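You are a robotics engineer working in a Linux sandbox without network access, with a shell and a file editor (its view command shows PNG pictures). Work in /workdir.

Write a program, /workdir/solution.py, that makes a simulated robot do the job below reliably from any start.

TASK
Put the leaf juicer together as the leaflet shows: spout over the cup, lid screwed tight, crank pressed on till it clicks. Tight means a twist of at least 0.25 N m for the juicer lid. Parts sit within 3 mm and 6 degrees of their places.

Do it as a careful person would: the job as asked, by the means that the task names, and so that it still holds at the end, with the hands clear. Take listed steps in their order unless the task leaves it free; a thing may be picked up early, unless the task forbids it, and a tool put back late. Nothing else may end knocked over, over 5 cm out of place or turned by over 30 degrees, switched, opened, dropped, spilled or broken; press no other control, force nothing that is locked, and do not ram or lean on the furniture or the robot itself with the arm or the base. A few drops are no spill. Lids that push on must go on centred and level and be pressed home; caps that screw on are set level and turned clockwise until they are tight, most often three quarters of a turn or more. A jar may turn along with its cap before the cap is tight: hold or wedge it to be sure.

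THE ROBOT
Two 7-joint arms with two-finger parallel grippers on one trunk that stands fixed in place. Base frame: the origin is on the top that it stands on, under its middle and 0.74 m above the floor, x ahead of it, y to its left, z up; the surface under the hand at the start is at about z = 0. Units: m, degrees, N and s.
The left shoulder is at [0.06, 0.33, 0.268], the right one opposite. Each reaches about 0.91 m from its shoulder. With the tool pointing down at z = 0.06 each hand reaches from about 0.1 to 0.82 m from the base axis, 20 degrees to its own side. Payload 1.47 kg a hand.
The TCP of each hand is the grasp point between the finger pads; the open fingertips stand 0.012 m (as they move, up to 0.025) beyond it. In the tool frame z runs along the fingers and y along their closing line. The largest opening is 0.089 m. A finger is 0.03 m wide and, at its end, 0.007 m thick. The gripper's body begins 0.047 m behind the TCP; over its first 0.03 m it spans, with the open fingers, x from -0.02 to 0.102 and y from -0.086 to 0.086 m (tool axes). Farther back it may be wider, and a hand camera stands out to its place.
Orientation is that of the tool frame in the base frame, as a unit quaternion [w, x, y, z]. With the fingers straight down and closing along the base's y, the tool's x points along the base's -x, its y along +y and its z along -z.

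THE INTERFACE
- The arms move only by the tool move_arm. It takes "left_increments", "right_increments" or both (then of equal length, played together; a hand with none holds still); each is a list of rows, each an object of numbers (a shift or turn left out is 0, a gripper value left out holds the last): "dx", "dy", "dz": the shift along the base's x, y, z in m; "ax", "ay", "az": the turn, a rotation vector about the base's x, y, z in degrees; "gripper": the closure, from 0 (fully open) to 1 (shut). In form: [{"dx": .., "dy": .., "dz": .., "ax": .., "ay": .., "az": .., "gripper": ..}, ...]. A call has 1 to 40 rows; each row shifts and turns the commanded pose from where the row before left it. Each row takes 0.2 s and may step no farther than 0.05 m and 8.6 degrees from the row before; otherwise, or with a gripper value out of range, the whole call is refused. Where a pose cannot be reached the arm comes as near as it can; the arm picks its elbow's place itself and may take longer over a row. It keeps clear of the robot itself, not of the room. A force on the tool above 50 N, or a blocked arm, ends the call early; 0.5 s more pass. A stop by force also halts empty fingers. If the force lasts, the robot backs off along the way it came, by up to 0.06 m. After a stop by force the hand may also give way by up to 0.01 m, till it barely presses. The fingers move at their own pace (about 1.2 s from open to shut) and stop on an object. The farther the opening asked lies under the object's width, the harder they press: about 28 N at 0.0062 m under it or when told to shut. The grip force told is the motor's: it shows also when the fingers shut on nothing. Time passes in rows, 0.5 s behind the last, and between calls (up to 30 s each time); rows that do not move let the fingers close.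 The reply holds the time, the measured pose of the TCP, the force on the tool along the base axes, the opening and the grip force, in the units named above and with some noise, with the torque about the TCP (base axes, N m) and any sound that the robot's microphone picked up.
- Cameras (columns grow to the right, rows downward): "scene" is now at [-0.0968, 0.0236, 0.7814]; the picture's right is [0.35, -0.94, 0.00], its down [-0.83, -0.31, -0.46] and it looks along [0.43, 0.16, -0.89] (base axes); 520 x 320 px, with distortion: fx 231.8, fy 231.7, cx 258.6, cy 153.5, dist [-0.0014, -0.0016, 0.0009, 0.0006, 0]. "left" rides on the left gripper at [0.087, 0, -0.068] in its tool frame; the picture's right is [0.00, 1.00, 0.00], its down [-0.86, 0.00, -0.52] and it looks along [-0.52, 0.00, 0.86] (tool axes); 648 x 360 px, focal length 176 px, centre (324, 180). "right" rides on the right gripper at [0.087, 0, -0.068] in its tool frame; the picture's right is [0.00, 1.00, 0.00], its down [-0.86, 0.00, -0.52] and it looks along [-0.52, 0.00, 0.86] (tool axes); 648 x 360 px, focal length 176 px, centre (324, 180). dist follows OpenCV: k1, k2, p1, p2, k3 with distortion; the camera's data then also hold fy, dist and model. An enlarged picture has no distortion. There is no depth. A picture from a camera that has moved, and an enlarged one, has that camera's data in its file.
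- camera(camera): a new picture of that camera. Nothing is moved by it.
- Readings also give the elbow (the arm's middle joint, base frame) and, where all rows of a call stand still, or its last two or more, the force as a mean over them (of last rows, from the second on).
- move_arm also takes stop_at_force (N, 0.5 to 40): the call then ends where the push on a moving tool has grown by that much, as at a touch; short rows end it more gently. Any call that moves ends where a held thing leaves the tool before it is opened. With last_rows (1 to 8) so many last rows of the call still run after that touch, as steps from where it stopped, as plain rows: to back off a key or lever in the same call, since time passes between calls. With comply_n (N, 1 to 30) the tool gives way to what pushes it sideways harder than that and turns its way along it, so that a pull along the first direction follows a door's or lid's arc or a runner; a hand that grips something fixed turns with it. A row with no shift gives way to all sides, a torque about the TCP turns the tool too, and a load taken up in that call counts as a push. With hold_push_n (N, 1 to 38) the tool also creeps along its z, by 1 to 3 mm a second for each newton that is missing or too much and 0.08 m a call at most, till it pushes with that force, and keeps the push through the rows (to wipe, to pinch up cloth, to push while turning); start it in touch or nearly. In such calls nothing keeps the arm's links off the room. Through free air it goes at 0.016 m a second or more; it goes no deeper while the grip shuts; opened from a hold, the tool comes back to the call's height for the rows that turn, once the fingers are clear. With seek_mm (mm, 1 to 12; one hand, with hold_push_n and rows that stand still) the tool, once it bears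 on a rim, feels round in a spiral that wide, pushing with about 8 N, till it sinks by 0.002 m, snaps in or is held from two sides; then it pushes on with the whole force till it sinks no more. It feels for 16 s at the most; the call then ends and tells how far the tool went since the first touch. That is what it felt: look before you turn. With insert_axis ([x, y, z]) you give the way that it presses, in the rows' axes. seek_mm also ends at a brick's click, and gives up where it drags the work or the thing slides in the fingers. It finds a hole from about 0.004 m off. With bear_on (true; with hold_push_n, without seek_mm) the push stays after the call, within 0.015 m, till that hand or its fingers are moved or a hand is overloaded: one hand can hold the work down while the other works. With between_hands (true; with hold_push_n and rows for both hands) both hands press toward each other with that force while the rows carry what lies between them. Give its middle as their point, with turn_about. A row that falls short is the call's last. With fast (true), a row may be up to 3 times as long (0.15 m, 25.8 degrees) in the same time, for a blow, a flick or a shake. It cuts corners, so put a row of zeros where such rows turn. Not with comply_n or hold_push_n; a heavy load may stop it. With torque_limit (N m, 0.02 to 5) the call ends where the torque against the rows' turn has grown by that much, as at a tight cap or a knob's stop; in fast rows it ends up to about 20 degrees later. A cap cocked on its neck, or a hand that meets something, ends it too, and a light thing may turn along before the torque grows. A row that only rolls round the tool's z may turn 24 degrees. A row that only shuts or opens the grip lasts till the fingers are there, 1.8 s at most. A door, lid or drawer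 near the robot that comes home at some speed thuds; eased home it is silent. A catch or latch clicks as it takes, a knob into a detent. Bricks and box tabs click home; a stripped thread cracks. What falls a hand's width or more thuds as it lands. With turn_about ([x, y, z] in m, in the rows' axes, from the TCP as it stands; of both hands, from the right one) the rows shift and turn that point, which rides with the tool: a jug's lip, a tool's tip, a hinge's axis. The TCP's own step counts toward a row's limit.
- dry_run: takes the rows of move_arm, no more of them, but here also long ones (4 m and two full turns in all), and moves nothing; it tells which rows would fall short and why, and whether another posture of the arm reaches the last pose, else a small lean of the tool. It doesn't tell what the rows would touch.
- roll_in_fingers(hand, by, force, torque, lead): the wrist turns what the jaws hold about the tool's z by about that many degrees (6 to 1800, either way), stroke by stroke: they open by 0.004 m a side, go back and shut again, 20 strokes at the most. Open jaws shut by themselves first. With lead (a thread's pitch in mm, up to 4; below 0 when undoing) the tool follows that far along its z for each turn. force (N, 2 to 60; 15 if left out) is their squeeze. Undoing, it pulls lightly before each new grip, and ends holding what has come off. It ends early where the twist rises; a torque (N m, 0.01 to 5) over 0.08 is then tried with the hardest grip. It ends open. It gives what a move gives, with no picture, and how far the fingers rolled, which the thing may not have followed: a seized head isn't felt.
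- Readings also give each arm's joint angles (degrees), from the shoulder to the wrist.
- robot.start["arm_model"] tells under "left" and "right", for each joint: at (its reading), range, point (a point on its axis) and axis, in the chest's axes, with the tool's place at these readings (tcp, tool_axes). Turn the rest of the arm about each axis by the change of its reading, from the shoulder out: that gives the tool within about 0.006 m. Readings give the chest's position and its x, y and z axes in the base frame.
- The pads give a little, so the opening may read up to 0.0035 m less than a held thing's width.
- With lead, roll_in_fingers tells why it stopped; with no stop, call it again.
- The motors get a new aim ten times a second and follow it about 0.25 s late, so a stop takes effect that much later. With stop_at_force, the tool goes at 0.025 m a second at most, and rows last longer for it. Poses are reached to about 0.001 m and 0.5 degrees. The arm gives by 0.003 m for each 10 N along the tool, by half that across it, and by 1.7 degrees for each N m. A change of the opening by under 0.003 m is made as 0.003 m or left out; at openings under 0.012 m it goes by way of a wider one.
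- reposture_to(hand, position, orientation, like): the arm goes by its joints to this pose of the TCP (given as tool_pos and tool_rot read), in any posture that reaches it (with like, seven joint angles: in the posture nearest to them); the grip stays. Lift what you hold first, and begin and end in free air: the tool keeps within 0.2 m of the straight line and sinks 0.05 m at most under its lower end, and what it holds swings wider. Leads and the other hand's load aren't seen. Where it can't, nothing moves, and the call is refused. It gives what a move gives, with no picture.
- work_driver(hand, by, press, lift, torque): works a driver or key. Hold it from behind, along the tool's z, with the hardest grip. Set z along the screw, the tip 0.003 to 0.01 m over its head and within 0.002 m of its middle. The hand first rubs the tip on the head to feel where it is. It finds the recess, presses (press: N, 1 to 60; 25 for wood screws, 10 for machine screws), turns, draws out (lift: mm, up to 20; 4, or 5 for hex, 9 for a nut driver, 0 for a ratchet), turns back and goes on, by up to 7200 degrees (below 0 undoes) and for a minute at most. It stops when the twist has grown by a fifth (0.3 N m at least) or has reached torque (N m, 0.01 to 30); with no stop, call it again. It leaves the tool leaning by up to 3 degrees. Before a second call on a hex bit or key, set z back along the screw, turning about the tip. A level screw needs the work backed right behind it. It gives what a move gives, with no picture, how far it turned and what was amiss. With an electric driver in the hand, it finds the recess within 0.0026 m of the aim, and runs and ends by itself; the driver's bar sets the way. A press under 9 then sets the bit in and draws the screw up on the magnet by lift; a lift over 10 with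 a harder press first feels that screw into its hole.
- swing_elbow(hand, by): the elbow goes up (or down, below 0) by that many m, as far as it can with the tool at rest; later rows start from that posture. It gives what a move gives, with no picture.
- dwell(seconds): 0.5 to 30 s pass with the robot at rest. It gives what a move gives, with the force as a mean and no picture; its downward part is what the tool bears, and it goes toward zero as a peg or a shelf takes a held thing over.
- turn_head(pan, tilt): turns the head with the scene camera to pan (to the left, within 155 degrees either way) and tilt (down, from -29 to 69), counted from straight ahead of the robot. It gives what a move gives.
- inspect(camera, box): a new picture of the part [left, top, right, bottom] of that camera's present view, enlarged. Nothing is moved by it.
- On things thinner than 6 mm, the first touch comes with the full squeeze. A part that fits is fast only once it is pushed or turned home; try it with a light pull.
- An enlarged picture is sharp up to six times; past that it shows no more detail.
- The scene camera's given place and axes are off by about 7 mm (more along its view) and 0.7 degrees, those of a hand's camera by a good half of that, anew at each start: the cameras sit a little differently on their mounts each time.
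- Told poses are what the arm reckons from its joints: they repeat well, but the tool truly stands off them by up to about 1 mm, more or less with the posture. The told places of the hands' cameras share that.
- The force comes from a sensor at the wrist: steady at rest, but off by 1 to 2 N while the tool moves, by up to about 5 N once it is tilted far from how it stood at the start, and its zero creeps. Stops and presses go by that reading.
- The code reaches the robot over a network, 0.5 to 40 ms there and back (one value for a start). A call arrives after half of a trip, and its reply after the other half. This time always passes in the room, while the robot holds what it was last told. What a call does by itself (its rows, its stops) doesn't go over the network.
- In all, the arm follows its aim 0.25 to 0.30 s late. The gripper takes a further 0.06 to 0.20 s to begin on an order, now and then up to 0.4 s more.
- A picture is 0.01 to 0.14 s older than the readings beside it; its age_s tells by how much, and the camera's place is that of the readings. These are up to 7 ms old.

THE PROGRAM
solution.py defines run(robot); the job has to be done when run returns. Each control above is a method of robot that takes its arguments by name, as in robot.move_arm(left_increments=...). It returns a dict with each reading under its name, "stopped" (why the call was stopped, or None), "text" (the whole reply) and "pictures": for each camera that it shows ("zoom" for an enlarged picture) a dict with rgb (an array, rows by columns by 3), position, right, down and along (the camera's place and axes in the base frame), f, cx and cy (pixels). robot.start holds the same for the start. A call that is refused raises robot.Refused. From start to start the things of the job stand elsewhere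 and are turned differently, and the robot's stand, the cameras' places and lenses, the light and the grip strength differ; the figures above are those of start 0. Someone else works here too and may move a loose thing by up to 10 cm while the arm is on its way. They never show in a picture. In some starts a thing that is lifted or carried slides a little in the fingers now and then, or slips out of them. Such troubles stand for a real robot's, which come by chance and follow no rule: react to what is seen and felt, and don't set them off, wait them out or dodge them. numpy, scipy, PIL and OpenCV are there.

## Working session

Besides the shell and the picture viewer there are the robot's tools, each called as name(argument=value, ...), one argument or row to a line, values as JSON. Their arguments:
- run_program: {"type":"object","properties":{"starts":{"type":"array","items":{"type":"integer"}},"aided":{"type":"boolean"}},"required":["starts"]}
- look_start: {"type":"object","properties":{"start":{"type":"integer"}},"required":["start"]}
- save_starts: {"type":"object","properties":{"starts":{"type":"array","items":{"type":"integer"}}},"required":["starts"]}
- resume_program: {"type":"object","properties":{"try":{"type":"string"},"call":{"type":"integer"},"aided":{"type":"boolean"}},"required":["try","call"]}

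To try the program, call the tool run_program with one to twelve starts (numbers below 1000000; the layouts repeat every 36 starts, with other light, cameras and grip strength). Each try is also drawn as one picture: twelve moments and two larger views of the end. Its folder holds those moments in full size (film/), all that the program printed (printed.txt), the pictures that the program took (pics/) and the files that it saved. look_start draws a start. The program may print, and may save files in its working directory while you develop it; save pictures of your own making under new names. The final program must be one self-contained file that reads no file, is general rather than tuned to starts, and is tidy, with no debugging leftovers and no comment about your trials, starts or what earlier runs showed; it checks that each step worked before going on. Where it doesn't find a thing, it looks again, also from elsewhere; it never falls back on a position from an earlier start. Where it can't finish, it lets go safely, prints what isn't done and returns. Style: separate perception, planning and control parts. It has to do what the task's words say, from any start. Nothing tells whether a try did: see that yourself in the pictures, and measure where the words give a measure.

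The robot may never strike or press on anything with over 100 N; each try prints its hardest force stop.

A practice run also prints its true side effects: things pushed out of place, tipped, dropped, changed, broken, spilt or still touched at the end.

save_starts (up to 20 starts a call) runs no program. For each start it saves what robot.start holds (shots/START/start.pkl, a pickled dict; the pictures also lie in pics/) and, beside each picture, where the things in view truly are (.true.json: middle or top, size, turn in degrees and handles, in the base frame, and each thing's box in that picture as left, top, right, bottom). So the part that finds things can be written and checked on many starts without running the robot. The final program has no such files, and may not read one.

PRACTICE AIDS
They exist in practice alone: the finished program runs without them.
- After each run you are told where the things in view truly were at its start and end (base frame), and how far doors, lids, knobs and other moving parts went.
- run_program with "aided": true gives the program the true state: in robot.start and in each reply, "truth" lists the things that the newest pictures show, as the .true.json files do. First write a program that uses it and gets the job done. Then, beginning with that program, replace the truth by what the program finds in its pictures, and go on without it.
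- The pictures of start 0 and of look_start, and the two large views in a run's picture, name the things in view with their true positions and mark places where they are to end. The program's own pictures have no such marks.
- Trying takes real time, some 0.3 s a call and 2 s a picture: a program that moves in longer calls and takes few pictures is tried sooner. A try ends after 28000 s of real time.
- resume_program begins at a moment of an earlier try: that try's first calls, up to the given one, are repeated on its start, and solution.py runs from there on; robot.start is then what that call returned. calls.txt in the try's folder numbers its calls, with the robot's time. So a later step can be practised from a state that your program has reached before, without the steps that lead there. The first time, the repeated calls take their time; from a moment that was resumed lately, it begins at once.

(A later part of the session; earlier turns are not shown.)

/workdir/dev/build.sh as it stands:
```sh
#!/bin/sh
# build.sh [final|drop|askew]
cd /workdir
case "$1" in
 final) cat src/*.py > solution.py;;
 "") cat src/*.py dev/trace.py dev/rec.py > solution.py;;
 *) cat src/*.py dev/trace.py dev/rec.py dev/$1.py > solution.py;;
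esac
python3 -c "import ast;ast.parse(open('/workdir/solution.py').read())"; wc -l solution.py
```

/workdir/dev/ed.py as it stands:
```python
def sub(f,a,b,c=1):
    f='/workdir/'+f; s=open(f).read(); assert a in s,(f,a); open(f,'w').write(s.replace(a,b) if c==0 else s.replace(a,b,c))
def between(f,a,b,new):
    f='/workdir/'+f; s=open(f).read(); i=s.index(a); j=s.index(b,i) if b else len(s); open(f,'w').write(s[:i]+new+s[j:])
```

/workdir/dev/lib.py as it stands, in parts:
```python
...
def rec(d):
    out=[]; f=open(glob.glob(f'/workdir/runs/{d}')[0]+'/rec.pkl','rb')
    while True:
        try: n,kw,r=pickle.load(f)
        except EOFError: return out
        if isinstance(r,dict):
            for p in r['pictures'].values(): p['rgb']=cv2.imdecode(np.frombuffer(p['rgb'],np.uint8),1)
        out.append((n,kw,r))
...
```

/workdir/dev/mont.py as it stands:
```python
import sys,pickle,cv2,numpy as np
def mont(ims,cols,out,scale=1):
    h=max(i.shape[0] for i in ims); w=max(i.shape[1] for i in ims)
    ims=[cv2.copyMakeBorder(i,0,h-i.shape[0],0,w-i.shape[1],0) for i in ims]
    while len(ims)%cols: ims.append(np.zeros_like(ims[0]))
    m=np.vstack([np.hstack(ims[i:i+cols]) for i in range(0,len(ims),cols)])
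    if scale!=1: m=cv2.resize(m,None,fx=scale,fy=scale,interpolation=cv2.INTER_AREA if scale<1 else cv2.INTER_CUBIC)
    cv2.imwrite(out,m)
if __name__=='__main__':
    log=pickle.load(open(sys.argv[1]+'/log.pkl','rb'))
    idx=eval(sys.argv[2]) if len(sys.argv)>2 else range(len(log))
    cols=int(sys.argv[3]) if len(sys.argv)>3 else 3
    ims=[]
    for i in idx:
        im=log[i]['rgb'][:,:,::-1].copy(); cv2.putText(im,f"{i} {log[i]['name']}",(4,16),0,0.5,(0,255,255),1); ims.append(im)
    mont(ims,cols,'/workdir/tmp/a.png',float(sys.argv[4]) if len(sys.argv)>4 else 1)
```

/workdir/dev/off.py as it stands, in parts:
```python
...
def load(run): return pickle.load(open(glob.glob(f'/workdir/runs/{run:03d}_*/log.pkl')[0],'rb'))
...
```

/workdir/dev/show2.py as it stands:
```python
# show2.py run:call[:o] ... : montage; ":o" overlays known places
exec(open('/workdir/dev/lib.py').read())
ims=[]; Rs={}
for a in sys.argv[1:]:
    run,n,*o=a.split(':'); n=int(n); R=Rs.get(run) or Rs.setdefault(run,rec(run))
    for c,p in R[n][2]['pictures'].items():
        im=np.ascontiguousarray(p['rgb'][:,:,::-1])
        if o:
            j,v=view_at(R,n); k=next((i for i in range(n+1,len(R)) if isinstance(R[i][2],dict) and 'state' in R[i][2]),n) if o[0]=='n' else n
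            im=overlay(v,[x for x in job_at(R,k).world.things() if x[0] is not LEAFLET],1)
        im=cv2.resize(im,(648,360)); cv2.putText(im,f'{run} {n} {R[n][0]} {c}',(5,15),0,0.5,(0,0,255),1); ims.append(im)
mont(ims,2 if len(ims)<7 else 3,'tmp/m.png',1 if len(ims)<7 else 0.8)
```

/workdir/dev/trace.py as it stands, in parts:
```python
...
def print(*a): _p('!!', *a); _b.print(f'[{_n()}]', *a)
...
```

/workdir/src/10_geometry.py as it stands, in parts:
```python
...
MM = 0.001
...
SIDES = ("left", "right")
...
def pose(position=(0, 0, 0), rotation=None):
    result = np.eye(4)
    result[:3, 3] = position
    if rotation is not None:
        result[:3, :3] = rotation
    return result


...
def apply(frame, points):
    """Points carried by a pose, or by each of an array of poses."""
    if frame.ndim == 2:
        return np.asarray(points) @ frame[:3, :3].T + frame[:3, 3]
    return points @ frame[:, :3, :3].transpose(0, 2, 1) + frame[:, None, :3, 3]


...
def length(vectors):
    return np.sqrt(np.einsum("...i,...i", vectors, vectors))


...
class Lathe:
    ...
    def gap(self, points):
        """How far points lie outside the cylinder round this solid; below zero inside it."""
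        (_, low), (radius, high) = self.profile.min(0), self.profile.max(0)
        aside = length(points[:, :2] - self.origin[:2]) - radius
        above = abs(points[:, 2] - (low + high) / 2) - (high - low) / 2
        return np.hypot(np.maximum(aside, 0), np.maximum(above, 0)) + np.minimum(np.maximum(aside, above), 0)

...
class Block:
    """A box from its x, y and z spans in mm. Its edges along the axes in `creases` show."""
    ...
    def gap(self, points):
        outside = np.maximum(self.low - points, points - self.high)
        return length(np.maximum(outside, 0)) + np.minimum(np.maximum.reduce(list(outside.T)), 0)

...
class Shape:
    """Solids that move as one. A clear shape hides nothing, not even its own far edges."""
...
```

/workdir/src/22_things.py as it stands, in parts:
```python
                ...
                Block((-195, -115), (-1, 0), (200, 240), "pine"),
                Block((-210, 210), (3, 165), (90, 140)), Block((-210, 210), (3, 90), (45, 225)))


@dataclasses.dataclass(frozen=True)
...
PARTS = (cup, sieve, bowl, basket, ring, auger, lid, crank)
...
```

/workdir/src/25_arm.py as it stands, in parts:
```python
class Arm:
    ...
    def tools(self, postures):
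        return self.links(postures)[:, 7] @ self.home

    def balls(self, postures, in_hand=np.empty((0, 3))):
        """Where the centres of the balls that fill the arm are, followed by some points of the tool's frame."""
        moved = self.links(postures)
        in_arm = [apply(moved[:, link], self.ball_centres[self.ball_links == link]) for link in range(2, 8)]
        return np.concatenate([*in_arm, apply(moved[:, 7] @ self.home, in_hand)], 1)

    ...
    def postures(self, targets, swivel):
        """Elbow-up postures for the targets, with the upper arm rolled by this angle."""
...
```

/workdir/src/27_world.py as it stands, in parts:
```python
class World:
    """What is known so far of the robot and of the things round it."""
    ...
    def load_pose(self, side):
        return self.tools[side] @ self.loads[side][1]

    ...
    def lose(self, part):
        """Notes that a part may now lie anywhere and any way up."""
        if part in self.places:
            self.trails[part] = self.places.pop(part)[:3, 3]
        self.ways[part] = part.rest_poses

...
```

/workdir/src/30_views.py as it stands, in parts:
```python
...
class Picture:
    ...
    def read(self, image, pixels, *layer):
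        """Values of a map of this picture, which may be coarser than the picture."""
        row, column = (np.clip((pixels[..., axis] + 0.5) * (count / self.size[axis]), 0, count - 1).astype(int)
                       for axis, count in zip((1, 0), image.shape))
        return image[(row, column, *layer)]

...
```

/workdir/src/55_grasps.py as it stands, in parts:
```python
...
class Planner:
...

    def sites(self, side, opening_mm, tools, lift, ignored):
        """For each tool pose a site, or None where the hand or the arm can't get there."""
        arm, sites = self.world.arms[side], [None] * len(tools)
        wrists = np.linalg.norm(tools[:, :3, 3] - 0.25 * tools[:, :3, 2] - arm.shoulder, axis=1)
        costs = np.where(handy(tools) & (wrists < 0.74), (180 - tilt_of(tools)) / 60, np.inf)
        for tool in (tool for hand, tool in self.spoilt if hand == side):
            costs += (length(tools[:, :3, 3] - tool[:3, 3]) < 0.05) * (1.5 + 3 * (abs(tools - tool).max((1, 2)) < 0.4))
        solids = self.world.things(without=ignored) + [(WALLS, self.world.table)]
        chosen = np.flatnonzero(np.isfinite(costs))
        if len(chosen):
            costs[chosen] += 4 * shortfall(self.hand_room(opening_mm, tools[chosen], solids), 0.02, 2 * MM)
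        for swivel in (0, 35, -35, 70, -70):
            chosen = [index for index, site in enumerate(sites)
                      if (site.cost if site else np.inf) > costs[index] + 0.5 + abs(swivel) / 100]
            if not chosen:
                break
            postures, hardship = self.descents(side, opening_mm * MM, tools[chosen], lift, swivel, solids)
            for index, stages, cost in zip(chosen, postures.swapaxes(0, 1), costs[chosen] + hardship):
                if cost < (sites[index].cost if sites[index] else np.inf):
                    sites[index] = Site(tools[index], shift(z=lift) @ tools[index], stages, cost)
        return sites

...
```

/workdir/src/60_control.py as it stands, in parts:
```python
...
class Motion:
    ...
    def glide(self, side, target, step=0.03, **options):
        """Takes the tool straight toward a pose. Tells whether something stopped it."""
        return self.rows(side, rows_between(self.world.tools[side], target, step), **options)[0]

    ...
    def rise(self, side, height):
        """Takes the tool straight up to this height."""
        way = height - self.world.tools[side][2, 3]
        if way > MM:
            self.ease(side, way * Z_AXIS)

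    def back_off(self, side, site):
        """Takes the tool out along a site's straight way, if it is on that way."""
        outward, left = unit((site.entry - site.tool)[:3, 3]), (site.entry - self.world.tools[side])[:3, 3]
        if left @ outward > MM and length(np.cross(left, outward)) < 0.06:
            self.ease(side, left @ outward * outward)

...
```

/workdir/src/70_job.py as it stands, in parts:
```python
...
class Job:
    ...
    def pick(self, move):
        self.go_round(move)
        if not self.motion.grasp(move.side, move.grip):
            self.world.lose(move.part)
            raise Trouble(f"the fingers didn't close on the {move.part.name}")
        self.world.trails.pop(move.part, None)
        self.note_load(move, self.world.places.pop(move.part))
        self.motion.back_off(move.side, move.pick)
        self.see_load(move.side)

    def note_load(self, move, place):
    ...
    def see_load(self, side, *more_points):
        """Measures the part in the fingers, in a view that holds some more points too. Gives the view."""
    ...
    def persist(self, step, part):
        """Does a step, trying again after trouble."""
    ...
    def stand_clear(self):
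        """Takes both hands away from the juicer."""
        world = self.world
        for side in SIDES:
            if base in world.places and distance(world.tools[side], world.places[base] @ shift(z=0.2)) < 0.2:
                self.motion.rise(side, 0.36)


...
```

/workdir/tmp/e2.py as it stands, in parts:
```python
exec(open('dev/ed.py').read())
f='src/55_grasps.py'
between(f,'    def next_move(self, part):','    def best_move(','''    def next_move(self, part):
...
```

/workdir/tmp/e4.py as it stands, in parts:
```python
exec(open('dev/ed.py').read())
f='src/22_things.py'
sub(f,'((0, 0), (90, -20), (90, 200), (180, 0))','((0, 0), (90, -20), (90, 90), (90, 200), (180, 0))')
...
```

```bash
cd /workdir; cat > tmp/e.py <<'E'
exec(open('dev/ed.py').read())
def S(f,a,b): sub('src/'+f+'.py',a,b)
S('22_things','''Block((-210, 210), (3, 90), (45, 225)))
''','''Block((-210, 210), (3, 90), (45, 225)))
UNDER_LEAFLET = Shape(Block((-225, 225), (12, 165), (0, 300)))
''')
S('55_grasps','''    def sites(self, side, opening_mm''','''    def way_out(self, side):
        """The shift that takes the part in the fingers out of the leaflet's open side, if it lies in there."""
        world, frame = self.world, self.world.places[leaflet]
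        skin = apply(world.load_pose(side), world.loads[side][0].shape.skin)
        outward = frame[:3, 0] * np.sign(frame[:3, 0] @ (skin[0] - frame[:3, 3]))
        shifts = np.arange(0, 0.1, 0.005)[:, None] * outward
        return shifts[np.argmax(UNDER_LEAFLET.gap(frame, skin + shifts[:, None]).min(1) > 0)]

    def sites(self, side, opening_mm''')
S('70_job','''        self.motion.back_off(move.side, move.pick)
        self.see_load(move.side)
''','''        way_out = self.planner.way_out(move.side)
        if way_out.any():
            self.motion.rise(move.side, self.world.tools[move.side][2, 3] + 3 * MM)
            self.motion.glide(move.side, pose(way_out) @ self.world.tools[move.side], 0.004, stop_at_force=6)
        self.motion.rise(move.side, move.pick.entry[2, 3])
        self.see_load(move.side)
''')
E
python3 tmp/e.py
cat > tmp/mk.py <<'E'
exec(open('/workdir/dev/lib.py').read())
f=open('/workdir/runs/036_start75/rec.pkl','rb'); R=[]
for n in range(445):
    c,k,r=pickle.load(f)
    if n==0: st=r
    if isinstance(r,dict) and 'state' in r: state=r['state']
for p in st['pictures'].values(): p['rgb']=np.zeros(cv2.imdecode(np.frombuffer(p['rgb'],np.uint8),1).shape,np.uint8)
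import base64,zlib
blob=base64.b64encode(zlib.compress(pickle.dumps((st,state)))).decode()
open('/workdir/dev/res.py','w').write('''
import base64 as _b64, zlib as _z
def _resumed(robot):
    st, state = _pickle.loads(_z.decompress(_b64.b64decode("%s")))
    now = robot.start
    robot.start = {**st, **{k: v for k, v in now.items() if k != 'pictures'}}
    T = {t.name: t for t in (leaflet, base, *PARTS)}
    j = Job(robot); w = j.world
    w.table = state['table']; w.places.update({T[k]: F for k, F in state['places'].items() if k != 'crank'}); w.fitted += [T[k] for k in state['fitted']]
    for c, d in state['lenses'].items(): vars(j.eyes.lenses[c]).update(d)
    w.lose(crank); w.trails[crank] = np.array([0.46, 0.03, 0.1])
    j.persist(j.add, crank); j.persist(j.press_home, crank); j.stand_clear()
_job_run = _resumed
'''%blob)
print(len(blob))
E
python3 tmp/mk.py; dev/build.sh res
```

```text
8912
2826 solution.py
```

resume_program(
  try="035_start75",
  call=449,
  aided=true,
)

```text
start 75: the program ran to its end; ended at 779 s after 80 calls; force stops 0; side effects: none; picture: runs/037_start75/film.png
truly, at the start (base frame, m): juice cup middle [0.313, -0.181, 0.026], turned -119.0 degrees; foam sieve middle [0.304, -0.288, 0.012], turned 7.0 degrees; spouted bowl middle [0.177, -0.092, 0.035], turned 123.0 degrees; strainer basket middle [0.22, 0.027, 0.031], turned -137.0 degrees; seal ring middle [0.118, 0.189, 0.005], turned 131.0 degrees; juicer auger middle [0.228, 0.19, 0.053], turned 140.0 degrees; juicer lid middle [0.244, -0.511, 0.022], turned 157.0 degrees; juicer leaflet middle [0.529, -0.234, 0.133], turned -82.0 degrees
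truly, at the end (base frame, m): juice cup middle [0.189, -0.292, 0.038], turned -102.0 degrees; foam sieve middle [0.188, -0.292, 0.062], turned 37.0 degrees; spouted bowl middle [0.188, -0.241, 0.113], turned -90.0 degrees; juicer lid middle [0.188, -0.225, 0.157], turned -148.0 degrees; juicer crank middle [0.188, -0.259, 0.211], turned -90.0 degrees; juicer leaflet middle [0.529, -0.234, 0.133], turned -82.0 degrees
[80] cpu 16.1
```

```bash
cd /workdir; dev/t 037_start75 0 80 200 | head -40; awk '{printf "%s:%s:%s ", $1,$2,substr($4,1,4)}' runs/037_start75/calls.txt | tail -c 1300
```

```text
[1]   go right 1 [ 50.  -7.   0. 103.  -0.  84. -65.] off 2
[4] identify right crank [459.  -20.9] -> ('crank', '[462.2 -52.7   0. ] yaw 87 tilt 0.0') (cra 0 0.69) 
[4] plan crank right pitch -25 0 stage [487.7  77.7   0. ] yaw 120 tilt 0.0 cost 5.5 (0.6 0.4) 1.8s
[6]   go right 1 [ 51.  14.   0. 103. -27.  69. -70.] off 4
[9]   tumbled (0.55 [454.4 -49.7  28.8] yaw 81 tilt 23.3) (0.49 [453.3 -51.8  19. ] yaw 79 tilt 15.5)
[9] identify right crank [463.6 -20.3] -> ('crank', '[461.8 -51.7   0. ] yaw 87 tilt 0.0') (cra 0 0.63) (cra 0 0.54) 
[14]   locate crank agr 0.50 v0.9 d [ 1.5 -1.  -0.1] [-0.2  0.1  1.2] [463.3 -52.7  -0.1] yaw 89 tilt 0.2
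[22]   load crank agr 0.67 v0.9 d [ 1.6  0.6 -0.9] [ 2.5 -3.1  1.4] [451.8  -3.8 172.7] yaw 86 tilt 3.5
[23]   go right 1 [ 58.  21.   0.  95. -28.  59. -93.] off 2
[25]   load crank agr 0.67 v1.0 d [-0.3  0.1 -0. ] [0.7 1.  4.4] [480.6  73.5 170.2] yaw 113 tilt 2.1
[27]   touched 2.7 above target [488.1  78.1   0.1] yaw 120 tilt 0.3
[29] plan crank right pitch 0 0 seat cost 1.0 (0.0 0.1) 0.0s
[31]   go right 1 [ 44.  25.   0.  89.  -0.  66. -76.] off 4
[34] identify right crank [471.4 105.8] -> ('crank', '[487.9  77.9   0. ] yaw 120 tilt 0.0') (cra 0 0.83) 
[39]   locate crank agr 0.82 v1.0 d [0.3 0.9 0.3] [-0.3 -0.3  0. ] [488.2  78.8   0.3] yaw 120 tilt 0.4
[45]   load crank agr 0.82 v1.0 d [ 0.5 -0.  -0.2] [ 0.2 -0.4 -0.5] [488.5  79.5 168.8] yaw 121 tilt 0.5
[53]   go right 8 [ 39. -66.   0. 152.  -0.  94. 129.] off 4
[55]   locate base agr 0.85 v0.2 d [-0.4  0.8 -0. ] [ 0.  -0.  -0.2] [ 188.2 -224.5   -0. ] yaw -90 tilt 0.0
[56]   load crank agr 0.89 v1.0 d [ 0.1  0.  -0.1] [ 0.  0. -0.] [ 188.1 -225.1  263.5] yaw -90 tilt 0.7
[60]   load crank agr 0.88 v1.0 d [-0.  -0.1 -0. ] [ 0.1 -0.   0. ] [ 187.2 -226.4  210.9] yaw -90 tilt 0.4
[60]   locate auger agr 0.00 v0.0 d [0. 0. 0.] [0. 0. 0.] [ 186.8 -226.2   99.5] yaw 75 tilt 0.0
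[63]   load crank agr 0.86 v1.0 d [-0.  0.  0.] [-0.1 -0.   0. ] [ 165.2 -226.4  210.3] yaw -90 tilt 0.3
[63]   locate auger agr 0.92 v0.3 d [ 0.6 -0.5 -0. ] [ 0.  0. -0.] [ 187.4 -226.8   99.5] yaw 75 tilt 0.0
[65]   touched 4.3 above target [ 187.8 -226.2  191.8] yaw -90 tilt 0.1
[70]   locate crank agr 0.86 v1.0 d [-0.1 -0.   0.2] [ 0.3 -0.2 -0.1] [ 187.3 -226.8  191.7] yaw -90 tilt 0.4
[70]   locate crank agr 0.89 v1.0 d [-0.1 -0.1  0.5] [ 0.4 -0.3 -0.1] [ 187.3 -226.8  192. ] yaw -90 tilt 0.5
[71]   go right 1 [ 39. -62.   0. 142.  -0. 100. 129.] off 4
[74]   touched 3.5 above target 
[75]    reply move_arm {'hold_push_n': 26} ["right joints allow a turn about the tool's z of: [40.0, -280.0]", 'heard: snap']
[79]   locate crank agr 0.85 v1.0 d [ 0.9 -0.1  0.5] [ 0.8 -0.1  0.1] [ 188.3 -226.8  190.5] yaw -90 tilt 0.8
[79]   locate crank agr 0.94 v1.0 d [1.  0.9 0.1] [ 2.1 -0.5  0.2] [ 188.4 -225.9  190.1] yaw -90 tilt 2.2
[80] !! cpu 16.1
51.9:dwel 444:651.9:insp 445:653.8:repo 446:654.9:move 447:657.0:move 448:658.5:repo 449:659.6:dwel 450:661.1:repo 451:662.1:dwel 452:662.1:came 453:664.5:insp 454:670.5:move 455:672.1:repo 456:673.1:dwel 457:673.2:came 458:673.3:insp 459:676.9:move 460:678.0:move 461:681.6:move 462:682.6:dwel 463:682.6:insp 464:683.6:move 465:686.2:move 466:687.5:move 467:688.5:move 468:691.7:move 469:693.8:move 470:694.8:dwel 471:694.9:insp 472:696.5:repo 473:697.5:dwel 474:697.5:insp 475:698.7:move 476:705.2:move 477:706.4:move 478:708.8:move 479:709.8:move 480:712.0:repo 481:713.0:dwel 482:713.0:came 483:713.2:insp 484:714.3:move 485:715.3:move 486:719.0:move 487:720.0:dwel 488:720.1:insp 489:721.0:move 490:724.2:move 491:725.5:move 492:727.9:move 493:729.0:dwel 494:729.0:insp 495:730.6:repo 496:731.9:repo 497:733.1:repo 498:734.5:repo 499:735.8:repo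 500:737.0:repo 501:738.3:repo 502:739.6:repo 503:740.7:dwel 504:740.7:insp 505:741.1:insp 506:742.1:move 507:745.1:move 508:746.1:dwel 509:746.2:insp 510:748.0:move 511:749.0:dwel 512:749.1:insp 513:752.5:move 514:755.1:move 515:756.3:move 516:757.9:move 517:759.4:move 518:760.5:dwel 519:760.5:insp 520:762.2:repo 521:764.2:move 522:765.3:move 523:769.3:move 524:772.8:move 525:774.6:move 526:776.5:move 527:777.6:dwel 528:777.6:insp 529:779.4:move 
```

```bash
cd /workdir; rm -rf backup/src_v7; cp -r src backup/src_v7; dev/build.sh; df -h /workdir | tail -1
```

```text
2813 solution.py
/dev/vda        252G  9.4G   72G  12% /
```

run_program(
  starts=[78,79,80,81,82,83,84,86],
)

```text
start 78: the program ran to its end; ended at 630 s after 457 calls; force stops 0; side effects: none; picture: runs/038_start78/film.png
truly, at the start (base frame, m): juice cup middle [0.264, -0.458, 0.026], turned -82.0 degrees; foam sieve middle [0.379, -0.416, 0.012], turned 23.0 degrees; spouted bowl middle [0.442, -0.202, 0.035], turned 87.0 degrees; strainer basket middle [0.07, 0.066, 0.031], turned -150.0 degrees; seal ring middle [0.261, 0.077, 0.005], turned 109.0 degrees; juicer auger middle [0.138, -0.077, 0.053], turned 31.0 degrees; juicer lid middle [0.555, -0.25, 0.022], turned 1.0 degrees; juicer crank middle [0.343, -0.574, 0.011], turned 123.0 degrees; juicer leaflet middle [0.563, -0.003, 0.133], turned -41.0 degrees
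truly, at the end (base frame, m): foam sieve middle [0.339, -0.284, 0.062], turned 53.0 degrees; spouted bowl middle [0.303, -0.25, 0.113], turned -45.0 degrees; juicer lid middle [0.292, -0.239, 0.157], turned 5.0 degrees; juicer crank middle [0.316, -0.263, 0.211], turned -45.0 degrees; juicer leaflet middle [0.563, -0.003, 0.133], turned -41.0 degrees
[47] Trouble: the cup isn't under the hand.
[456] The juicer is put together.
[457] cpu 56.3

start 79: the program ran to its end; ended at 650 s after 455 calls; force stops 0; side effects: none; picture: runs/038_start79/film.png
truly, at the start (base frame, m): juice cup middle [0.334, -0.466, 0.026], turned 103.0 degrees; foam sieve middle [0.47, -0.239, 0.012], turned 48.0 degrees; spouted bowl middle [0.15, -0.197, 0.035], turned -68.0 degrees; strainer basket middle [0.242, -0.033, 0.031], turned -53.0 degrees; seal ring middle [0.135, 0.126, 0.005], turned -60.0 degrees; juicer auger middle [0.348, -0.1, 0.053], turned -80.0 degrees; juicer lid middle [0.685, -0.558, 0.022], turned -150.0 degrees; juicer crank middle [0.547, -0.467, 0.011], turned 92.0 degrees; juicer leaflet middle [0.616, -0.039, 0.133], turned -28.0 degrees
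truly, at the end (base frame, m): juice cup middle [0.339, -0.285, 0.038], turned -136.0 degrees; foam sieve middle [0.339, -0.285, 0.062], turned 125.0 degrees; spouted bowl middle [0.304, -0.25, 0.113], turned -45.0 degrees; juicer auger middle [0.293, -0.24, 0.152], turned -95.0 degrees; juicer lid middle [0.292, -0.239, 0.157], turned -115.0 degrees; juicer crank middle [0.316, -0.263, 0.211], turned -45.0 degrees
[87] Trouble: the sieve isn't under the hand.
[454] The juicer is put together.
[455] cpu 64.8

start 80: the program ran to its end; ended at 705 s after 489 calls; force stops 0; side effects: none; picture: runs/038_start80/film.png
truly, at the start (base frame, m): juice cup middle [0.269, -0.122, 0.026], turned -29.0 degrees; foam sieve middle [-0.027, 0.159, 0.012], turned -90.0 degrees; spouted bowl middle [0.361, 0.148, 0.035], turned 50.0 degrees; strainer basket middle [0.376, 0.413, 0.031], turned -72.0 degrees; seal ring middle [0.467, 0.397, 0.005], turned 37.0 degrees; juicer auger middle [0.472, 0.289, 0.053], turned 102.0 degrees; juicer lid middle [0.214, 0.077, 0.022], turned -72.0 degrees; juicer crank middle [0.077, -0.076, 0.011], turned -125.0 degrees; juicer leaflet middle [0.563, 0.023, 0.133], turned -128.0 degrees
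truly, at the end (base frame, m): juice cup middle [0.281, 0.227, 0.038], turned 17.0 degrees; foam sieve middle [0.281, 0.226, 0.062], turned 150.0 degrees; spouted bowl middle [0.316, 0.263, 0.113], turned -135.0 degrees; juicer auger middle [0.328, 0.273, 0.152], turned 100.0 degrees; juicer lid middle [0.327, 0.274, 0.157], turned -36.0 degrees; juicer crank middle [0.366, 0.087, 0.021], turned -90.0 degrees; juicer leaflet middle [0.563, 0.023, 0.133], turned -128.0 degrees
[376]    [refused] reposture_to it found no way there; nothing moved
[378]    [refused] reposture_to it found no way there; nothing moved
[379] Trouble: the left arm was stopped on its way.
[380]    [refused] reposture_to it found no way there; nothing moved
[381] Trouble: the left arm was stopped on its way.
[383]    [refused] reposture_to it found no way there; nothing moved
[384] Trouble: the left arm was stopped on its way.
[385]    [refused] reposture_to it found no way there; nothing moved
[386] Trouble: the left arm was stopped on its way.
[388]    [refused] reposture_to it found no way there; nothing moved
[389] Trouble: the left arm was stopped on its way.
[443] Trouble: the fingers didn't get round the crank.
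[476] Trouble: the right hand didn't get where it should.
[476] Giving up: the right hand didn't get where it should. Not done: put in the crank, press home the crank.
[489] cpu 69.1

start 81: the program ran to its end; ended at 623 s after 449 calls; force stops 0; side effects: none; picture: runs/038_start81/film.png
truly, at the start (base frame, m): juice cup middle [0.71, -0.446, 0.026], turned -78.0 degrees; foam sieve middle [0.528, -0.509, 0.012], turned 172.0 degrees; spouted bowl middle [0.437, -0.199, 0.035], turned 157.0 degrees; strainer basket middle [0.228, 0.027, 0.031], turned -25.0 degrees; seal ring middle [0.041, -0.128, 0.005], turned 27.0 degrees; juicer auger middle [0.155, -0.052, 0.053], turned -155.0 degrees; juicer lid middle [0.541, -0.336, 0.022], turned -70.0 degrees; juicer crank middle [0.401, -0.433, 0.011], turned 174.0 degrees; juicer leaflet middle [0.561, -0.034, 0.133], turned -49.0 degrees
truly, at the end (base frame, m): foam sieve middle [0.339, -0.285, 0.062], turned -141.0 degrees; spouted bowl middle [0.304, -0.25, 0.113], turned -45.0 degrees; juicer auger middle [0.294, -0.239, 0.152], turned -139.0 degrees; juicer lid middle [0.293, -0.238, 0.157], turned -57.0 degrees; juicer crank middle [0.317, -0.262, 0.211], turned -45.0 degrees; juicer leaflet middle [0.561, -0.034, 0.133], turned -49.0 degrees
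[95] Trouble: the sieve isn't under the hand.
[448] The juicer is put together.
[449] cpu 52.4

start 82: the program ran to its end; ended at 682 s after 480 calls; force stops 0; side effects: none; picture: runs/038_start82/film.png
truly, at the start (base frame, m): juice cup middle [0.299, 0.068, 0.026], turned 165.0 degrees; foam sieve middle [0.099, 0.128, 0.012], turned -104.0 degrees; spouted bowl middle [0.329, 0.421, 0.035], turned 4.0 degrees; seal ring middle [0.207, 0.453, 0.005], turned 50.0 degrees; juicer auger middle [0.331, 0.557, 0.053], turned -176.0 degrees; juicer lid middle [0.008, 0.221, 0.022], turned -107.0 degrees; juicer crank middle [0.307, 0.322, 0.011], turned 98.0 degrees; juicer leaflet middle [0.519, 0.352, 0.133], turned -99.0 degrees
truly, at the end (base frame, m): juice cup middle [0.188, 0.209, 0.038], turned 62.0 degrees; foam sieve middle [0.188, 0.21, 0.062], turned 122.0 degrees; spouted bowl middle [0.189, 0.258, 0.113], turned -90.0 degrees; juicer auger middle [0.19, 0.274, 0.152], turned -87.0 degrees; juicer lid middle [0.189, 0.274, 0.157], turned 169.0 degrees; juicer crank middle [0.19, 0.241, 0.211], turned -90.0 degrees; juicer leaflet middle [0.519, 0.352, 0.133], turned -99.0 degrees
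[479] The juicer is put together.
[480] cpu 60.9

start 83: the program ran to its end; ended at 672 s after 471 calls; force stops 0; side effects: none; picture: runs/038_start83/film.png
truly, at the start (base frame, m): juice cup middle [0.282, -0.518, 0.026], turned -109.0 degrees; foam sieve middle [0.515, -0.28, 0.012], turned -84.0 degrees; spouted bowl middle [0.26, -0.067, 0.035], turned 105.0 degrees; strainer basket middle [0.174, -0.011, 0.031], turned -171.0 degrees; seal ring middle [0.25, -0.203, 0.005], turned -146.0 degrees; juicer auger middle [0.366, -0.116, 0.053], turned -104.0 degrees; juicer lid middle [0.548, -0.592, 0.022], turned 21.0 degrees; juicer crank middle [0.165, -0.413, 0.011], turned 164.0 degrees; juicer leaflet middle [0.658, -0.141, 0.133], turned -45.0 degrees
truly, at the end (base frame, m): juice cup middle [0.339, -0.356, 0.038], turned 26.0 degrees; foam sieve middle [0.34, -0.356, 0.062], turned -99.0 degrees; spouted bowl middle [0.304, -0.32, 0.113], turned -46.0 degrees; strainer basket middle [0.293, -0.309, 0.127], turned 128.0 degrees; seal ring middle [0.293, -0.31, 0.153], turned 179.0 degrees; juicer auger middle [0.293, -0.31, 0.152], turned -136.0 degrees; juicer lid middle [0.293, -0.309, 0.157], turned 48.0 degrees; juicer crank middle [0.317, -0.333, 0.211], turned -45.0 degrees; juicer leaflet middle [0.658, -0.141, 0.133], turned -45.0 degrees
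[470] The juicer is put together.
[471] cpu 61.4

start 84: the program ran to its end; ended at 678 s after 475 calls; force stops 0; side effects: none; picture: runs/038_start84/film.png
truly, at the start (base frame, m): juice cup middle [0.146, -0.01, 0.026], turned 73.0 degrees; foam sieve middle [0.256, 0.019, 0.012], turned 1.0 degrees; spouted bowl middle [0.626, 0.339, 0.035], turned -35.0 degrees; strainer basket middle [0.46, 0.442, 0.031], turned -103.0 degrees; seal ring middle [0.508, 0.273, 0.005], turned -5.0 degrees; juicer auger middle [0.336, 0.374, 0.053], turned 96.0 degrees; juicer lid middle [0.233, 0.334, 0.022], turned -98.0 degrees; juicer crank middle [0.402, 0.197, 0.011], turned -141.0 degrees; juicer leaflet middle [0.508, -0.044, 0.133], turned -138.0 degrees
truly, at the end (base frame, m): juice cup middle [0.281, 0.226, 0.038], turned 72.0 degrees; foam sieve middle [0.281, 0.227, 0.062], turned 16.0 degrees; spouted bowl middle [0.317, 0.262, 0.113], turned -135.0 degrees; juicer auger middle [0.328, 0.273, 0.152], turned 82.0 degrees; juicer lid middle [0.328, 0.274, 0.157], turned -69.0 degrees; juicer crank middle [0.305, 0.25, 0.211], turned -135.0 degrees; juicer leaflet middle [0.508, -0.044, 0.133], turned -138.0 degrees
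[474] The juicer is put together.
[475] cpu 62.0

start 86: the program ran to its end; ended at 639 s after 448 calls; force stops 0; side effects: none; picture: runs/038_start86/film.png
truly, at the start (base frame, m): juice cup middle [0.238, 0.355, 0.026], turned -138.0 degrees; foam sieve middle [0.308, 0.052, 0.012], turned 117.0 degrees; spouted bowl middle [0.342, 0.417, 0.035], turned -97.0 degrees; strainer basket middle [0.7, 0.304, 0.031], turned 32.0 degrees; seal ring middle [0.518, 0.568, 0.005], turned 57.0 degrees; juicer auger middle [0.277, 0.485, 0.053], turned 28.0 degrees; juicer lid middle [0.241, 0.109, 0.022], turned 131.0 degrees; juicer crank middle [0.163, -0.019, 0.011], turned -166.0 degrees; juicer leaflet middle [0.572, -0.009, 0.133], turned -139.0 degrees
truly, at the end (base frame, m): juice cup middle [0.281, 0.227, 0.038], turned 116.0 degrees; foam sieve middle [0.282, 0.227, 0.062], turned 161.0 degrees; spouted bowl middle [0.317, 0.262, 0.113], turned -134.0 degrees; juicer auger middle [0.328, 0.273, 0.152], turned -15.0 degrees; juicer lid middle [0.328, 0.274, 0.157], turned 156.0 degrees; juicer crank middle [0.304, 0.25, 0.211], turned -135.0 degrees; juicer leaflet middle [0.572, -0.009, 0.133], turned -139.0 degrees
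[357] Trouble: the crank isn't under the hand.
[447] The juicer is put together.
[448] cpu 59.8
```

```bash
cd /workdir; dev/t 038_start80 362 490 230 | grep -v "  load\|  locate"; cat tmp/q.py | cut -c1-250; python3 tmp/q.py 038_start80 368 392 | cut -c1-260
```

```text
[376] !!    [refused] reposture_to it found no way there; nothing moved
[378] !!    [refused] reposture_to it found no way there; nothing moved
[379] !! Trouble: the left arm was stopped on its way.
[380] !!    [refused] reposture_to it found no way there; nothing moved
[381] !! Trouble: the left arm was stopped on its way.
[383] !!    [refused] reposture_to it found no way there; nothing moved
[384] !! Trouble: the left arm was stopped on its way.
[385] !!    [refused] reposture_to it found no way there; nothing moved
[386] !! Trouble: the left arm was stopped on its way.
[387]   go right 1 [-170.  -52.    0.  135.    0.   97.  -65.] off 7
[388] !!    [refused] reposture_to it found no way there; nothing moved
[389] !! Trouble: the left arm was stopped on its way.
[392]   go left 3 [ 44. -18.   0. 139.  16.  65.  66.] off 2
[396]   touched 3.7 above target [204.3  34.1  11.8] yaw 30 tilt 90.1
[398] plan crank right pitch 65 0 stage [136.2 133.7   0. ] yaw -90 tilt 0.0 cost 13.3 (0.4 1.1) 0.8s
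[400]   go left 1 [ 10. -34.   0. 126.   0.  88.  65.] off 1
[403]   go right 3 [ 49. -13.   0. 137.  31.  51.  90.] off 2
[406] identify right crank [242.9  31.5] -> ('crank', '[202.7  34.3  11. ] yaw 30 tilt 90.0') (cra 90 0.69) 
[422]   go right 5 [  50.   20.    0.  110.   45.  100. -143.] off 5
[426]   touched 3.7 above target [136.2 133.8   0.8] yaw -90 tilt 0.1
[428] plan crank right pitch 0 0 seat cost 5.1 (1.2 2.0) 0.1s
[431]   go left 2 [-90.  -7.   0. 103.   0.  84.  65.] off 0
[433]   go right 2 [ 81.   2.   0. 120.  -0.  58. 171.] off 10
[436] identify right crank [136.2 101.2] -> ('crank', '[136.  134.4   0. ] yaw -90 tilt 0.0') (cra 0 0.80) 
[443]   touched 37.3 above target 
[443] !! Trouble: the fingers didn't get round the crank.
[445] plan crank right pitch 0 0 stage [120.  129.4   0. ] yaw -60 tilt 0.0 cost 7.8 (0.1 0.0) 2.8s
[447]   go right 1 [ 79. -12.   0. 130.  -0.  61. 155.] off 4
[450] identify right crank [135.4 101.6] -> None  NO
[451] identify right crank [155.6 158.4] -> ('crank', '[152.6 191.3   0. ] yaw -85 tilt 0.0') (cra 0 0.74) 
[451] plan crank right pitch 0 0 seat cost 3.8 (0.8 2.0) 0.1s
[452]   go left 1 [-110.   23.    0.   64.    0.   92.   65.] off 4
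[453]   go right 1 [ 80.  13.   0. 106.  -0.  61. 165.] off 1
[456] identify right crank [155.5 159. ] -> ('crank', '[152.9 190.8   0. ] yaw -85 tilt 0.0') (cra 0 0.87) 
[473]   go right 6 [  66.   48.    0.   36.   -0.   96. -159.] off 3
[476] !! Trouble: the right hand didn't get where it should.
[476] !! Giving up: the right hand didn't get where it should. Not done: put in the crank, press home the crank.
[482]   go right 6 [ 56.  15.   0. 103.  -0.  62. 146.] off 1
[486]   touched 4.0 above target [366.  118.7   1. ] yaw -90 tilt 0.1
[489] !! cpu 69.1
exec(open('/workdir/dev/lib.py').read())
R=rec(sys.argv[1])
for n in range(int(sys.argv[2]),int(sys.argv[3])):
    c,k,r=R[n]
    kk={a:(len(b) if 'incr' in a else np.round(b,2) if isinstance(b,list) else b) for a,b in k.items()}
    print(n,c,kk)
    if isinstance(r,str): print('   REFUSED',r); continue
    if 'left_tool_pos' in r: print('    L',np.round(r['left_tool_pos'],3).tolist(),r['left_joint angles'],'R',np.round(r['right_tool_pos'],3).tolist(),r['right_joint angles'])
    t=[l[:300] for l in r['text'].split('\n') if not l.startswith(('left_', 'right_', 'chest', 'head', 'clock', 'stops so far')) and 'joints allow' not in l]
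    if t and c not in('inspect','camera'): print('   ',t)
368 move_arm {'left_increments': 9, 'stop_at_force': 4}
    L [0.056, -0.109, 0.032] [45.3, 33.0, 51.2, 120.9, -39.1, 58.3, -3.4] R [-0.148, -0.367, 0.36] [-163.2, -51.8, -3.4, 135.1, -2.8, 96.5, -60.8]
369 move_arm {'left_increments': 1}
    L [0.056, -0.109, 0.032] [45.3, 33.0, 51.3, 120.9, -39.1, 58.2, -3.4] R [-0.148, -0.367, 0.36] [-163.2, -51.8, -3.4, 135.1, -2.8, 96.5, -60.8]
370 move_arm {'left_increments': 9}
    L [0.056, -0.108, 0.211] [30.9, 12.5, 67.9, 111.7, -17.9, 78.1, -19.5] R [-0.148, -0.367, 0.36] [-163.2, -51.8, -3.4, 135.1, -2.8, 96.5, -60.8]
371 dwell {'seconds': 0.5}
    L [0.056, -0.108, 0.211] [31.0, 12.5, 67.9, 111.7, -18.0, 78.1, -19.5] R [-0.148, -0.367, 0.36] [-163.2, -51.8, -3.4, 135.1, -2.8, 96.5, -60.8]
372 inspect {'camera': 'left', 'box': array([248, 191, 405, 277])}
373 reposture_to {'hand': 'left', 'position': array([ 0.1 , -0.1 ,  0.21]), 'orientation': array([ 0.13, -0.51,  0.84,  0.07]), 'like': array([ 29.29,   9.88,  63.67, 112.67, -16.81,  79.29, -18.05])}
    L [0.098, -0.095, 0.21] [27.8, 10.2, 65.3, 112.8, -17.2, 79.2, -17.9] R [-0.148, -0.367, 0.36] [-163.2, -51.8, -3.4, 135.1, -2.8, 96.5, -60.8]
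374 reposture_to {'hand': 'left', 'position': array([ 0.14, -0.08,  0.21]), 'orientation': array([ 0.15, -0.57,  0.8 ,  0.08]), 'like': array([ 27.58,   7.27,  59.44, 113.64, -15.61,  80.47, -16.59])}
    L [0.14, -0.078, 0.212] [24.6, 7.7, 62.6, 113.8, -16.1, 80.5, -16.3] R [-0.148, -0.367, 0.36] [-163.2, -51.8, -3.4, 135.1, -2.8, 96.5, -60.8]
375 reposture_to {'hand': 'left', 'position': array([ 0.18, -0.06,  0.21]), 'orientation': array([ 0.16, -0.62,  0.76,  0.09]), 'like': array([ 25.87,   4.65,  55.21, 114.61, -14.42,  81.66, -15.14])}
    L [0.177, -0.058, 0.215] [21.7, 5.6, 59.8, 114.4, -15.2, 82.1, -14.6] R [-0.148, -0.367, 0.36] [-163.2, -51.8, -3.4, 135.1, -2.8, 96.5, -60.8]
376 reposture_to {'hand': 'left', 'position': array([ 0.21, -0.03,  0.22]), 'orientation': array([ 0.17, -0.68,  0.71,  0.1 ]), 'like': array([ 24.16,   2.04,  50.98, 115.58, -13.23,  82.85, -13.68])}
   REFUSED it found no way there; nothing moved
377 move_arm {'left_increments': 3}
    L [0.197, -0.044, 0.218] [19.7, 3.3, 58.1, 115.3, -14.0, 82.2, -13.9] R [-0.148, -0.367, 0.36] [-163.2, -51.8, -3.5, 135.1, -2.8, 96.5, -60.8]
    ['left hand out of reach, approached as far as the arm can: row 2 (row 2: the arm would meet the other arm; short by 0.004 m and 1.0 degrees)']
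378 reposture_to {'hand': 'left', 'position': array([ 0.24, -0.01,  0.23]), 'orientation': array([-0.17,  0.72, -0.66, -0.1 ]), 'like': array([ 22.45,  -0.58,  46.75, 116.55, -12.03,  84.03, -12.23])}
   REFUSED it found no way there; nothing moved
379 move_arm {'left_increments': 4}
    L [0.196, -0.045, 0.217] [19.7, 3.4, 58.1, 115.3, -14.0, 82.2, -14.0] R [-0.148, -0.367, 0.36] [-163.2, -51.8, -3.5, 135.1, -2.8, 96.5, -60.8]
    ['left hand out of reach, approached as far as the arm can: row 1 (row 1: the arm would meet the other arm; short by 0.015 m and 3.0 degrees)']
380 reposture_to {'hand': 'left', 'position': array([ 0.23, -0.02,  0.21]), 'orientation': array([-0.13,  0.76, -0.62, -0.11]), 'like': array([ 39.26,   0.53,  29.05, 117.97,  -7.16,  79.45,  -7.54])}
   REFUSED it found no way there; nothing moved
381 move_arm {'left_increments': 11}
    L [0.196, -0.045, 0.218] [19.7, 3.4, 58.1, 115.3, -14.0, 82.2, -14.0] R [-0.148, -0.367, 0.36] [-163.2, -51.8, -3.5, 135.1, -2.8, 96.5, -60.8]
    ['left hand out of reach, approached as far as the arm can: row 1 (row 1: the arm would meet the other arm; short by 0.004 m and 2.0 degrees)']
382 reposture_to {'hand': 'left', 'position': array([ 0.17, -0.05,  0.24]), 'orientation': array([-0.19,  0.71, -0.67, -0.1 ]), 'like': array([ 24.37,   5.65,  57.66, 110.49, -14.05,  89.86,  -0.54])}
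    L [0.172, -0.046, 0.238] [22.9, 5.5, 58.9, 110.6, -13.9, 89.6, -0.7] R [-0.148, -0.367, 0.36] [-163.2, -51.8, -3.5, 135.2, -2.8, 96.5, -60.8]
383 reposture_to {'hand': 'left', 'position': array([ 0.23, -0.02,  0.22]), 'orientation': array([-0.15,  0.86, -0.48, -0.11]), 'like': array([ 25.01,   3.1 ,  43.25, 113.95,  -7.18,  84.66,  12.38])}
   REFUSED it found no way there; nothing moved
384 move_arm {'left_increments': 6}
    L [0.174, -0.045, 0.236] [22.8, 5.6, 58.7, 110.7, -13.8, 89.5, -0.3] R [-0.148, -0.367, 0.36] [-163.2, -51.8, -3.5, 135.1, -2.9, 96.5, -60.8]
    ['left hand out of reach, approached as far as the arm can: row 1 (row 1: the arm would meet the other arm; short by 0.009 m and 4.0 degrees)']
385 reposture_to {'hand': 'left', 'position': array([ 0.22, -0.03,  0.22]), 'orientation': array([ 0.18, -0.67,  0.72,  0.1 ]), 'like': array([ 29.95,   2.14,  44.02, 115.21, -14.18,  83.59, -15.61])}
   REFUSED it found no way there; nothing moved
386 move_arm {'left_increments': 6}
    L [0.174, -0.045, 0.236] [22.8, 5.6, 58.7, 110.7, -13.8, 89.5, -0.3] R [-0.148, -0.367, 0.36] [-163.2, -51.8, -3.5, 135.1, -2.9, 96.5, -60.8]
    ['left hand out of reach, approached as far as the arm can: row 1 (row 1: the arm would meet the other arm; short by 0.009 m and 1.0 degrees)']
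387 reposture_to {'hand': 'right', 'position': array([-0.15, -0.37,  0.36]), 'orientation': array([ 0.  , -0.61,  0.79, -0.  ]), 'like': array([-170.02,  -51.72,    0.  ,  135.16,    0.  ,   96.56,  -65.01])}
    L [0.174, -0.045, 0.236] [22.8, 5.6, 58.7, 110.7, -13.8, 89.5, -0.3] R [-0.148, -0.367, 0.36] [-163.2, -51.8, -3.5, 135.1, -2.9, 96.5, -60.8]
388 reposture_to {'hand': 'left', 'position': array([ 0.21, -0.08,  0.22]), 'orientation': array([-0.1 ,  0.86, -0.48, -0.13]), 'like': array([ 42.37,   9.65,  29.35, 105.96,  -2.88,  83.75,  14.54])}
   REFUSED it found no way there; nothing moved
389 move_arm {'left_increments': 11}
    L [0.174, -0.045, 0.236] [22.8, 5.6, 58.7, 110.7, -13.8, 89.5, -0.3] R [-0.148, -0.367, 0.36] [-163.2, -51.8, -3.5, 135.1, -2.9, 96.5, -60.8]
    ['left hand out of reach, approached as far as the arm can: row 1 (row 1: the arm would meet the other arm; short by 0.004 m and 3.0 degrees)']
390 reposture_to {'hand': 'left', 'position': array([ 0.2 , -0.02,  0.23]), 'orientation': array([-0.21,  0.8 , -0.56, -0.07]), 'like': array([ 20.97,  -1.38,  54.59, 116.53, -11.5 ,  86.17,   8.59])}
    L [0.2, -0.017, 0.231] [19.8, -1.8, 55.6, 116.8, -11.3, 85.9, 8.4] R [-0.148, -0.367, 0.36] [-163.2, -51.8, -3.5, 135.2, -2.9, 96.5, -60.8]
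391 reposture_to {'hand': 'left', 'position': array([0.22, 0.01, 0.23]), 'orientation': array([-0.21,  0.87, -0.44, -0.04]), 'like': array([ 19.14,  -8.36,  50.48, 122.35,  -9.2 ,  82.85,  17.48])}
    L [0.225, 0.014, 0.228] [17.2, -9.0, 52.2, 122.5, -8.7, 82.6, 16.9] R [-0.148, -0.367, 0.36] [-163.2, -51.8, -3.5, 135.1, -2.9, 96.5, -60.8]
```

```bash
cd /workdir; cat > tmp/g.py <<'E'
exec(open('/workdir/dev/lib.py').read())
R=rec('038_start80'); w=World(R[0][2])
for n in (372,374,375,377,384,389,390,391):
    r=R[n][2]
    if 'left_tool_pos' not in r: continue
    w.read(r)
    B={s:w.arms[s].balls(w.postures[s][None])[0] for s in SIDES}; a=w.arms['left']
    G=length(B['left'][:,None]-B['right'])-a.ball_radii[:,None]-a.ball_radii
    i,j=np.unravel_index(G.argmin(),G.shape); print(n,'%.3f'%G.min(),'links',a.ball_links[i],a.ball_links[j],B['left'][i],B['right'][j],r['left_elbow'],r['right_elbow'])
E
python3 tmp/g.py; python3 tmp/q.py 038_start80 437 445 | cut -c1-260;  python3 tmp/q.py 038_start80 471 477 | cut -c1-300; dev/t 038_start80 437 444; python3 dev/show2.py 038_start80:435:n 038_start80:441 038_start80:449:n
```

```text
374 0.076 links 6 3 [ 0.1  -0.16  0.47] [ 0.23 -0.26  0.45] [0.098, 0.2609, 0.555] [0.2482, -0.2699, 0.4911]
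375 0.053 links 6 3 [ 0.14 -0.15  0.47] [ 0.23 -0.26  0.45] [0.094, 0.268, 0.557] [0.2482, -0.2699, 0.4911]
377 0.046 links 6 3 [ 0.16 -0.14  0.47] [ 0.24 -0.25  0.49] [0.0869, 0.273, 0.559] [0.2482, -0.2699, 0.4911]
384 0.045 links 6 3 [ 0.15 -0.15  0.48] [ 0.24 -0.25  0.49] [0.0941, 0.2673, 0.5572] [0.248, -0.27, 0.4911]
389 0.045 links 6 3 [ 0.15 -0.15  0.48] [ 0.24 -0.25  0.49] [0.0941, 0.2673, 0.5572] [0.2482, -0.2699, 0.4899]
390 0.054 links 6 3 [ 0.17 -0.13  0.48] [ 0.24 -0.25  0.49] [0.0649, 0.2821, 0.5618] [0.2482, -0.2699, 0.4899]
391 0.072 links 6 3 [ 0.19 -0.1   0.47] [ 0.24 -0.25  0.49] [0.0349, 0.2941, 0.5621] [0.2479, -0.27, 0.4908]
437 move_arm {'right_increments': 1}
    L [0.061, 0.77, 0.36] [-90.3, -7.1, 0.4, 103.0, 0.0, 84.3, 65.2] R [0.136, 0.134, 0.198] [70.5, 1.8, 10.3, 120.1, -0.4, 57.9, 170.9]
438 move_arm {'right_increments': 2}
    L [0.061, 0.77, 0.36] [-90.3, -7.1, 0.4, 103.0, 0.0, 84.3, 65.2] R [0.137, 0.134, 0.144] [70.2, 6.1, 10.6, 124.4, -1.5, 49.5, 171.7]
439 move_arm {'right_increments': 15, 'stop_at_force': 4}
    L [0.061, 0.77, 0.36] [-90.3, -7.1, 0.4, 103.0, 0.0, 84.3, 65.2] R [0.136, 0.133, 0.078] [70.4, 13.2, 10.3, 127.8, -3.7, 39.2, 173.8]
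440 dwell {'seconds': 0.5}
    L [0.061, 0.77, 0.36] [-90.3, -7.1, 0.4, 103.0, 0.0, 84.3, 65.2] R [0.136, 0.133, 0.078] [70.4, 13.2, 10.3, 127.8, -3.7, 39.2, 173.8]
441 inspect {'camera': 'right', 'box': array([195,  71, 448, 211])}
442 move_arm {'right_increments': 1}
    L [0.061, 0.77, 0.36] [-90.3, -7.1, 0.4, 103.0, 0.0, 84.3, 65.2] R [0.136, 0.134, 0.078] [70.5, 13.4, 10.3, 127.6, -3.8, 39.3, 174.4]
443 move_arm {'right_increments': 13, 'stop_at_force': 4}
    L [0.061, 0.77, 0.36] [-90.3, -7.1, 0.4, 103.0, 0.0, 84.3, 65.2] R [0.136, 0.134, 0.066] [70.7, 14.9, 10.1, 127.9, -4.4, 37.4, 174.8]
    ["stopped in row 4 (right hand): the force on the tool changed by as much as was asked; the commanded pose now lies on the row's line, as far along as the tool got"]
444 move_arm {'right_increments': 1}
    L [0.061, 0.77, 0.36] [-90.3, -7.1, 0.4, 103.0, 0.0, 84.3, 65.2] R [0.136, 0.134, 0.066] [70.7, 14.9, 10.1, 127.9, -4.3, 37.4, 174.8]
471 reposture_to {'hand': 'right', 'position': array([0.26, 0.22, 0.36]), 'orientation': array([-0.  ,  0.82,  0.57, -0.  ]), 'like': array([70.01, 23.43,  0.  , 64.32, -0.  , 92.24,  0.01])}
    L [-0.137, 0.875, 0.36] [-107.2, 23.3, -4.1, 64.6, 1.7, 92.1, 64.4] R [0.258, 0.215, 0.36] [68.4, 23.7, 2.4, 63.9, -0.9, 92.5, 0.6]
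472 reposture_to {'hand': 'right', 'position': array([0.29, 0.25, 0.33]), 'orientation': array([-0.  ,  0.28,  0.96,  0.  ]), 'like': array([ 67.99,  35.55,   0.  ,  50.37,  -0.  ,  94.08, -79.36])}
    L [-0.138, 0.875, 0.36] [-107.2, 23.3, -4.1, 64.5, 1.7, 92.1, 64.4] R [0.294, 0.25, 0.33] [66.3, 35.8, 3.4, 50.1, -1.9, 94.2, -78.4]
473 reposture_to {'hand': 'right', 'position': array([0.33, 0.27, 0.29]), 'orientation': array([ 0.  , -0.38,  0.92,  0.  ]), 'like': array([  65.98,   47.66,    0.  ,   36.42,   -0.  ,   95.91, -158.72])}
    L [-0.138, 0.875, 0.36] [-107.2, 23.3, -4.1, 64.5, 1.7, 92.1, 64.3] R [0.329, 0.273, 0.293] [64.9, 47.7, 2.9, 36.3, -2.1, 96.0, -158.0]
474 dwell {'seconds': 0.5}
    L [-0.138, 0.875, 0.36] [-107.1, 23.3, -4.1, 64.5, 1.7, 92.1, 64.3] R [0.329, 0.273, 0.292] [64.9, 47.7, 2.9, 36.3, -2.1, 96.0, -157.9]
475 inspect {'camera': 'right', 'box': array([162,  71, 492, 255])}
476 move_arm {'right_increments': 3}
    L [-0.137, 0.875, 0.36] [-107.1, 23.3, -4.1, 64.5, 1.7, 92.1, 64.4] R [0.329, 0.274, 0.292] [65.1, 51.2, 2.8, 29.9, -2.2, 99.5, -158.0]
    ['right hand out of reach, approached as far as the arm can: row 1 (row 1: the arm is stretched; short by 0.002 m and 4.0 degrees)']
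[441]   locate crank agr 0.32 v1.0 d [-0.1 -0.3  0. ] [ 0. -0. -1.] [135.9 134.1   0. ] yaw -91 tilt 0.0
[443]   touched 37.3 above target 
[443] !! Trouble: the fingers didn't get round the crank.
```

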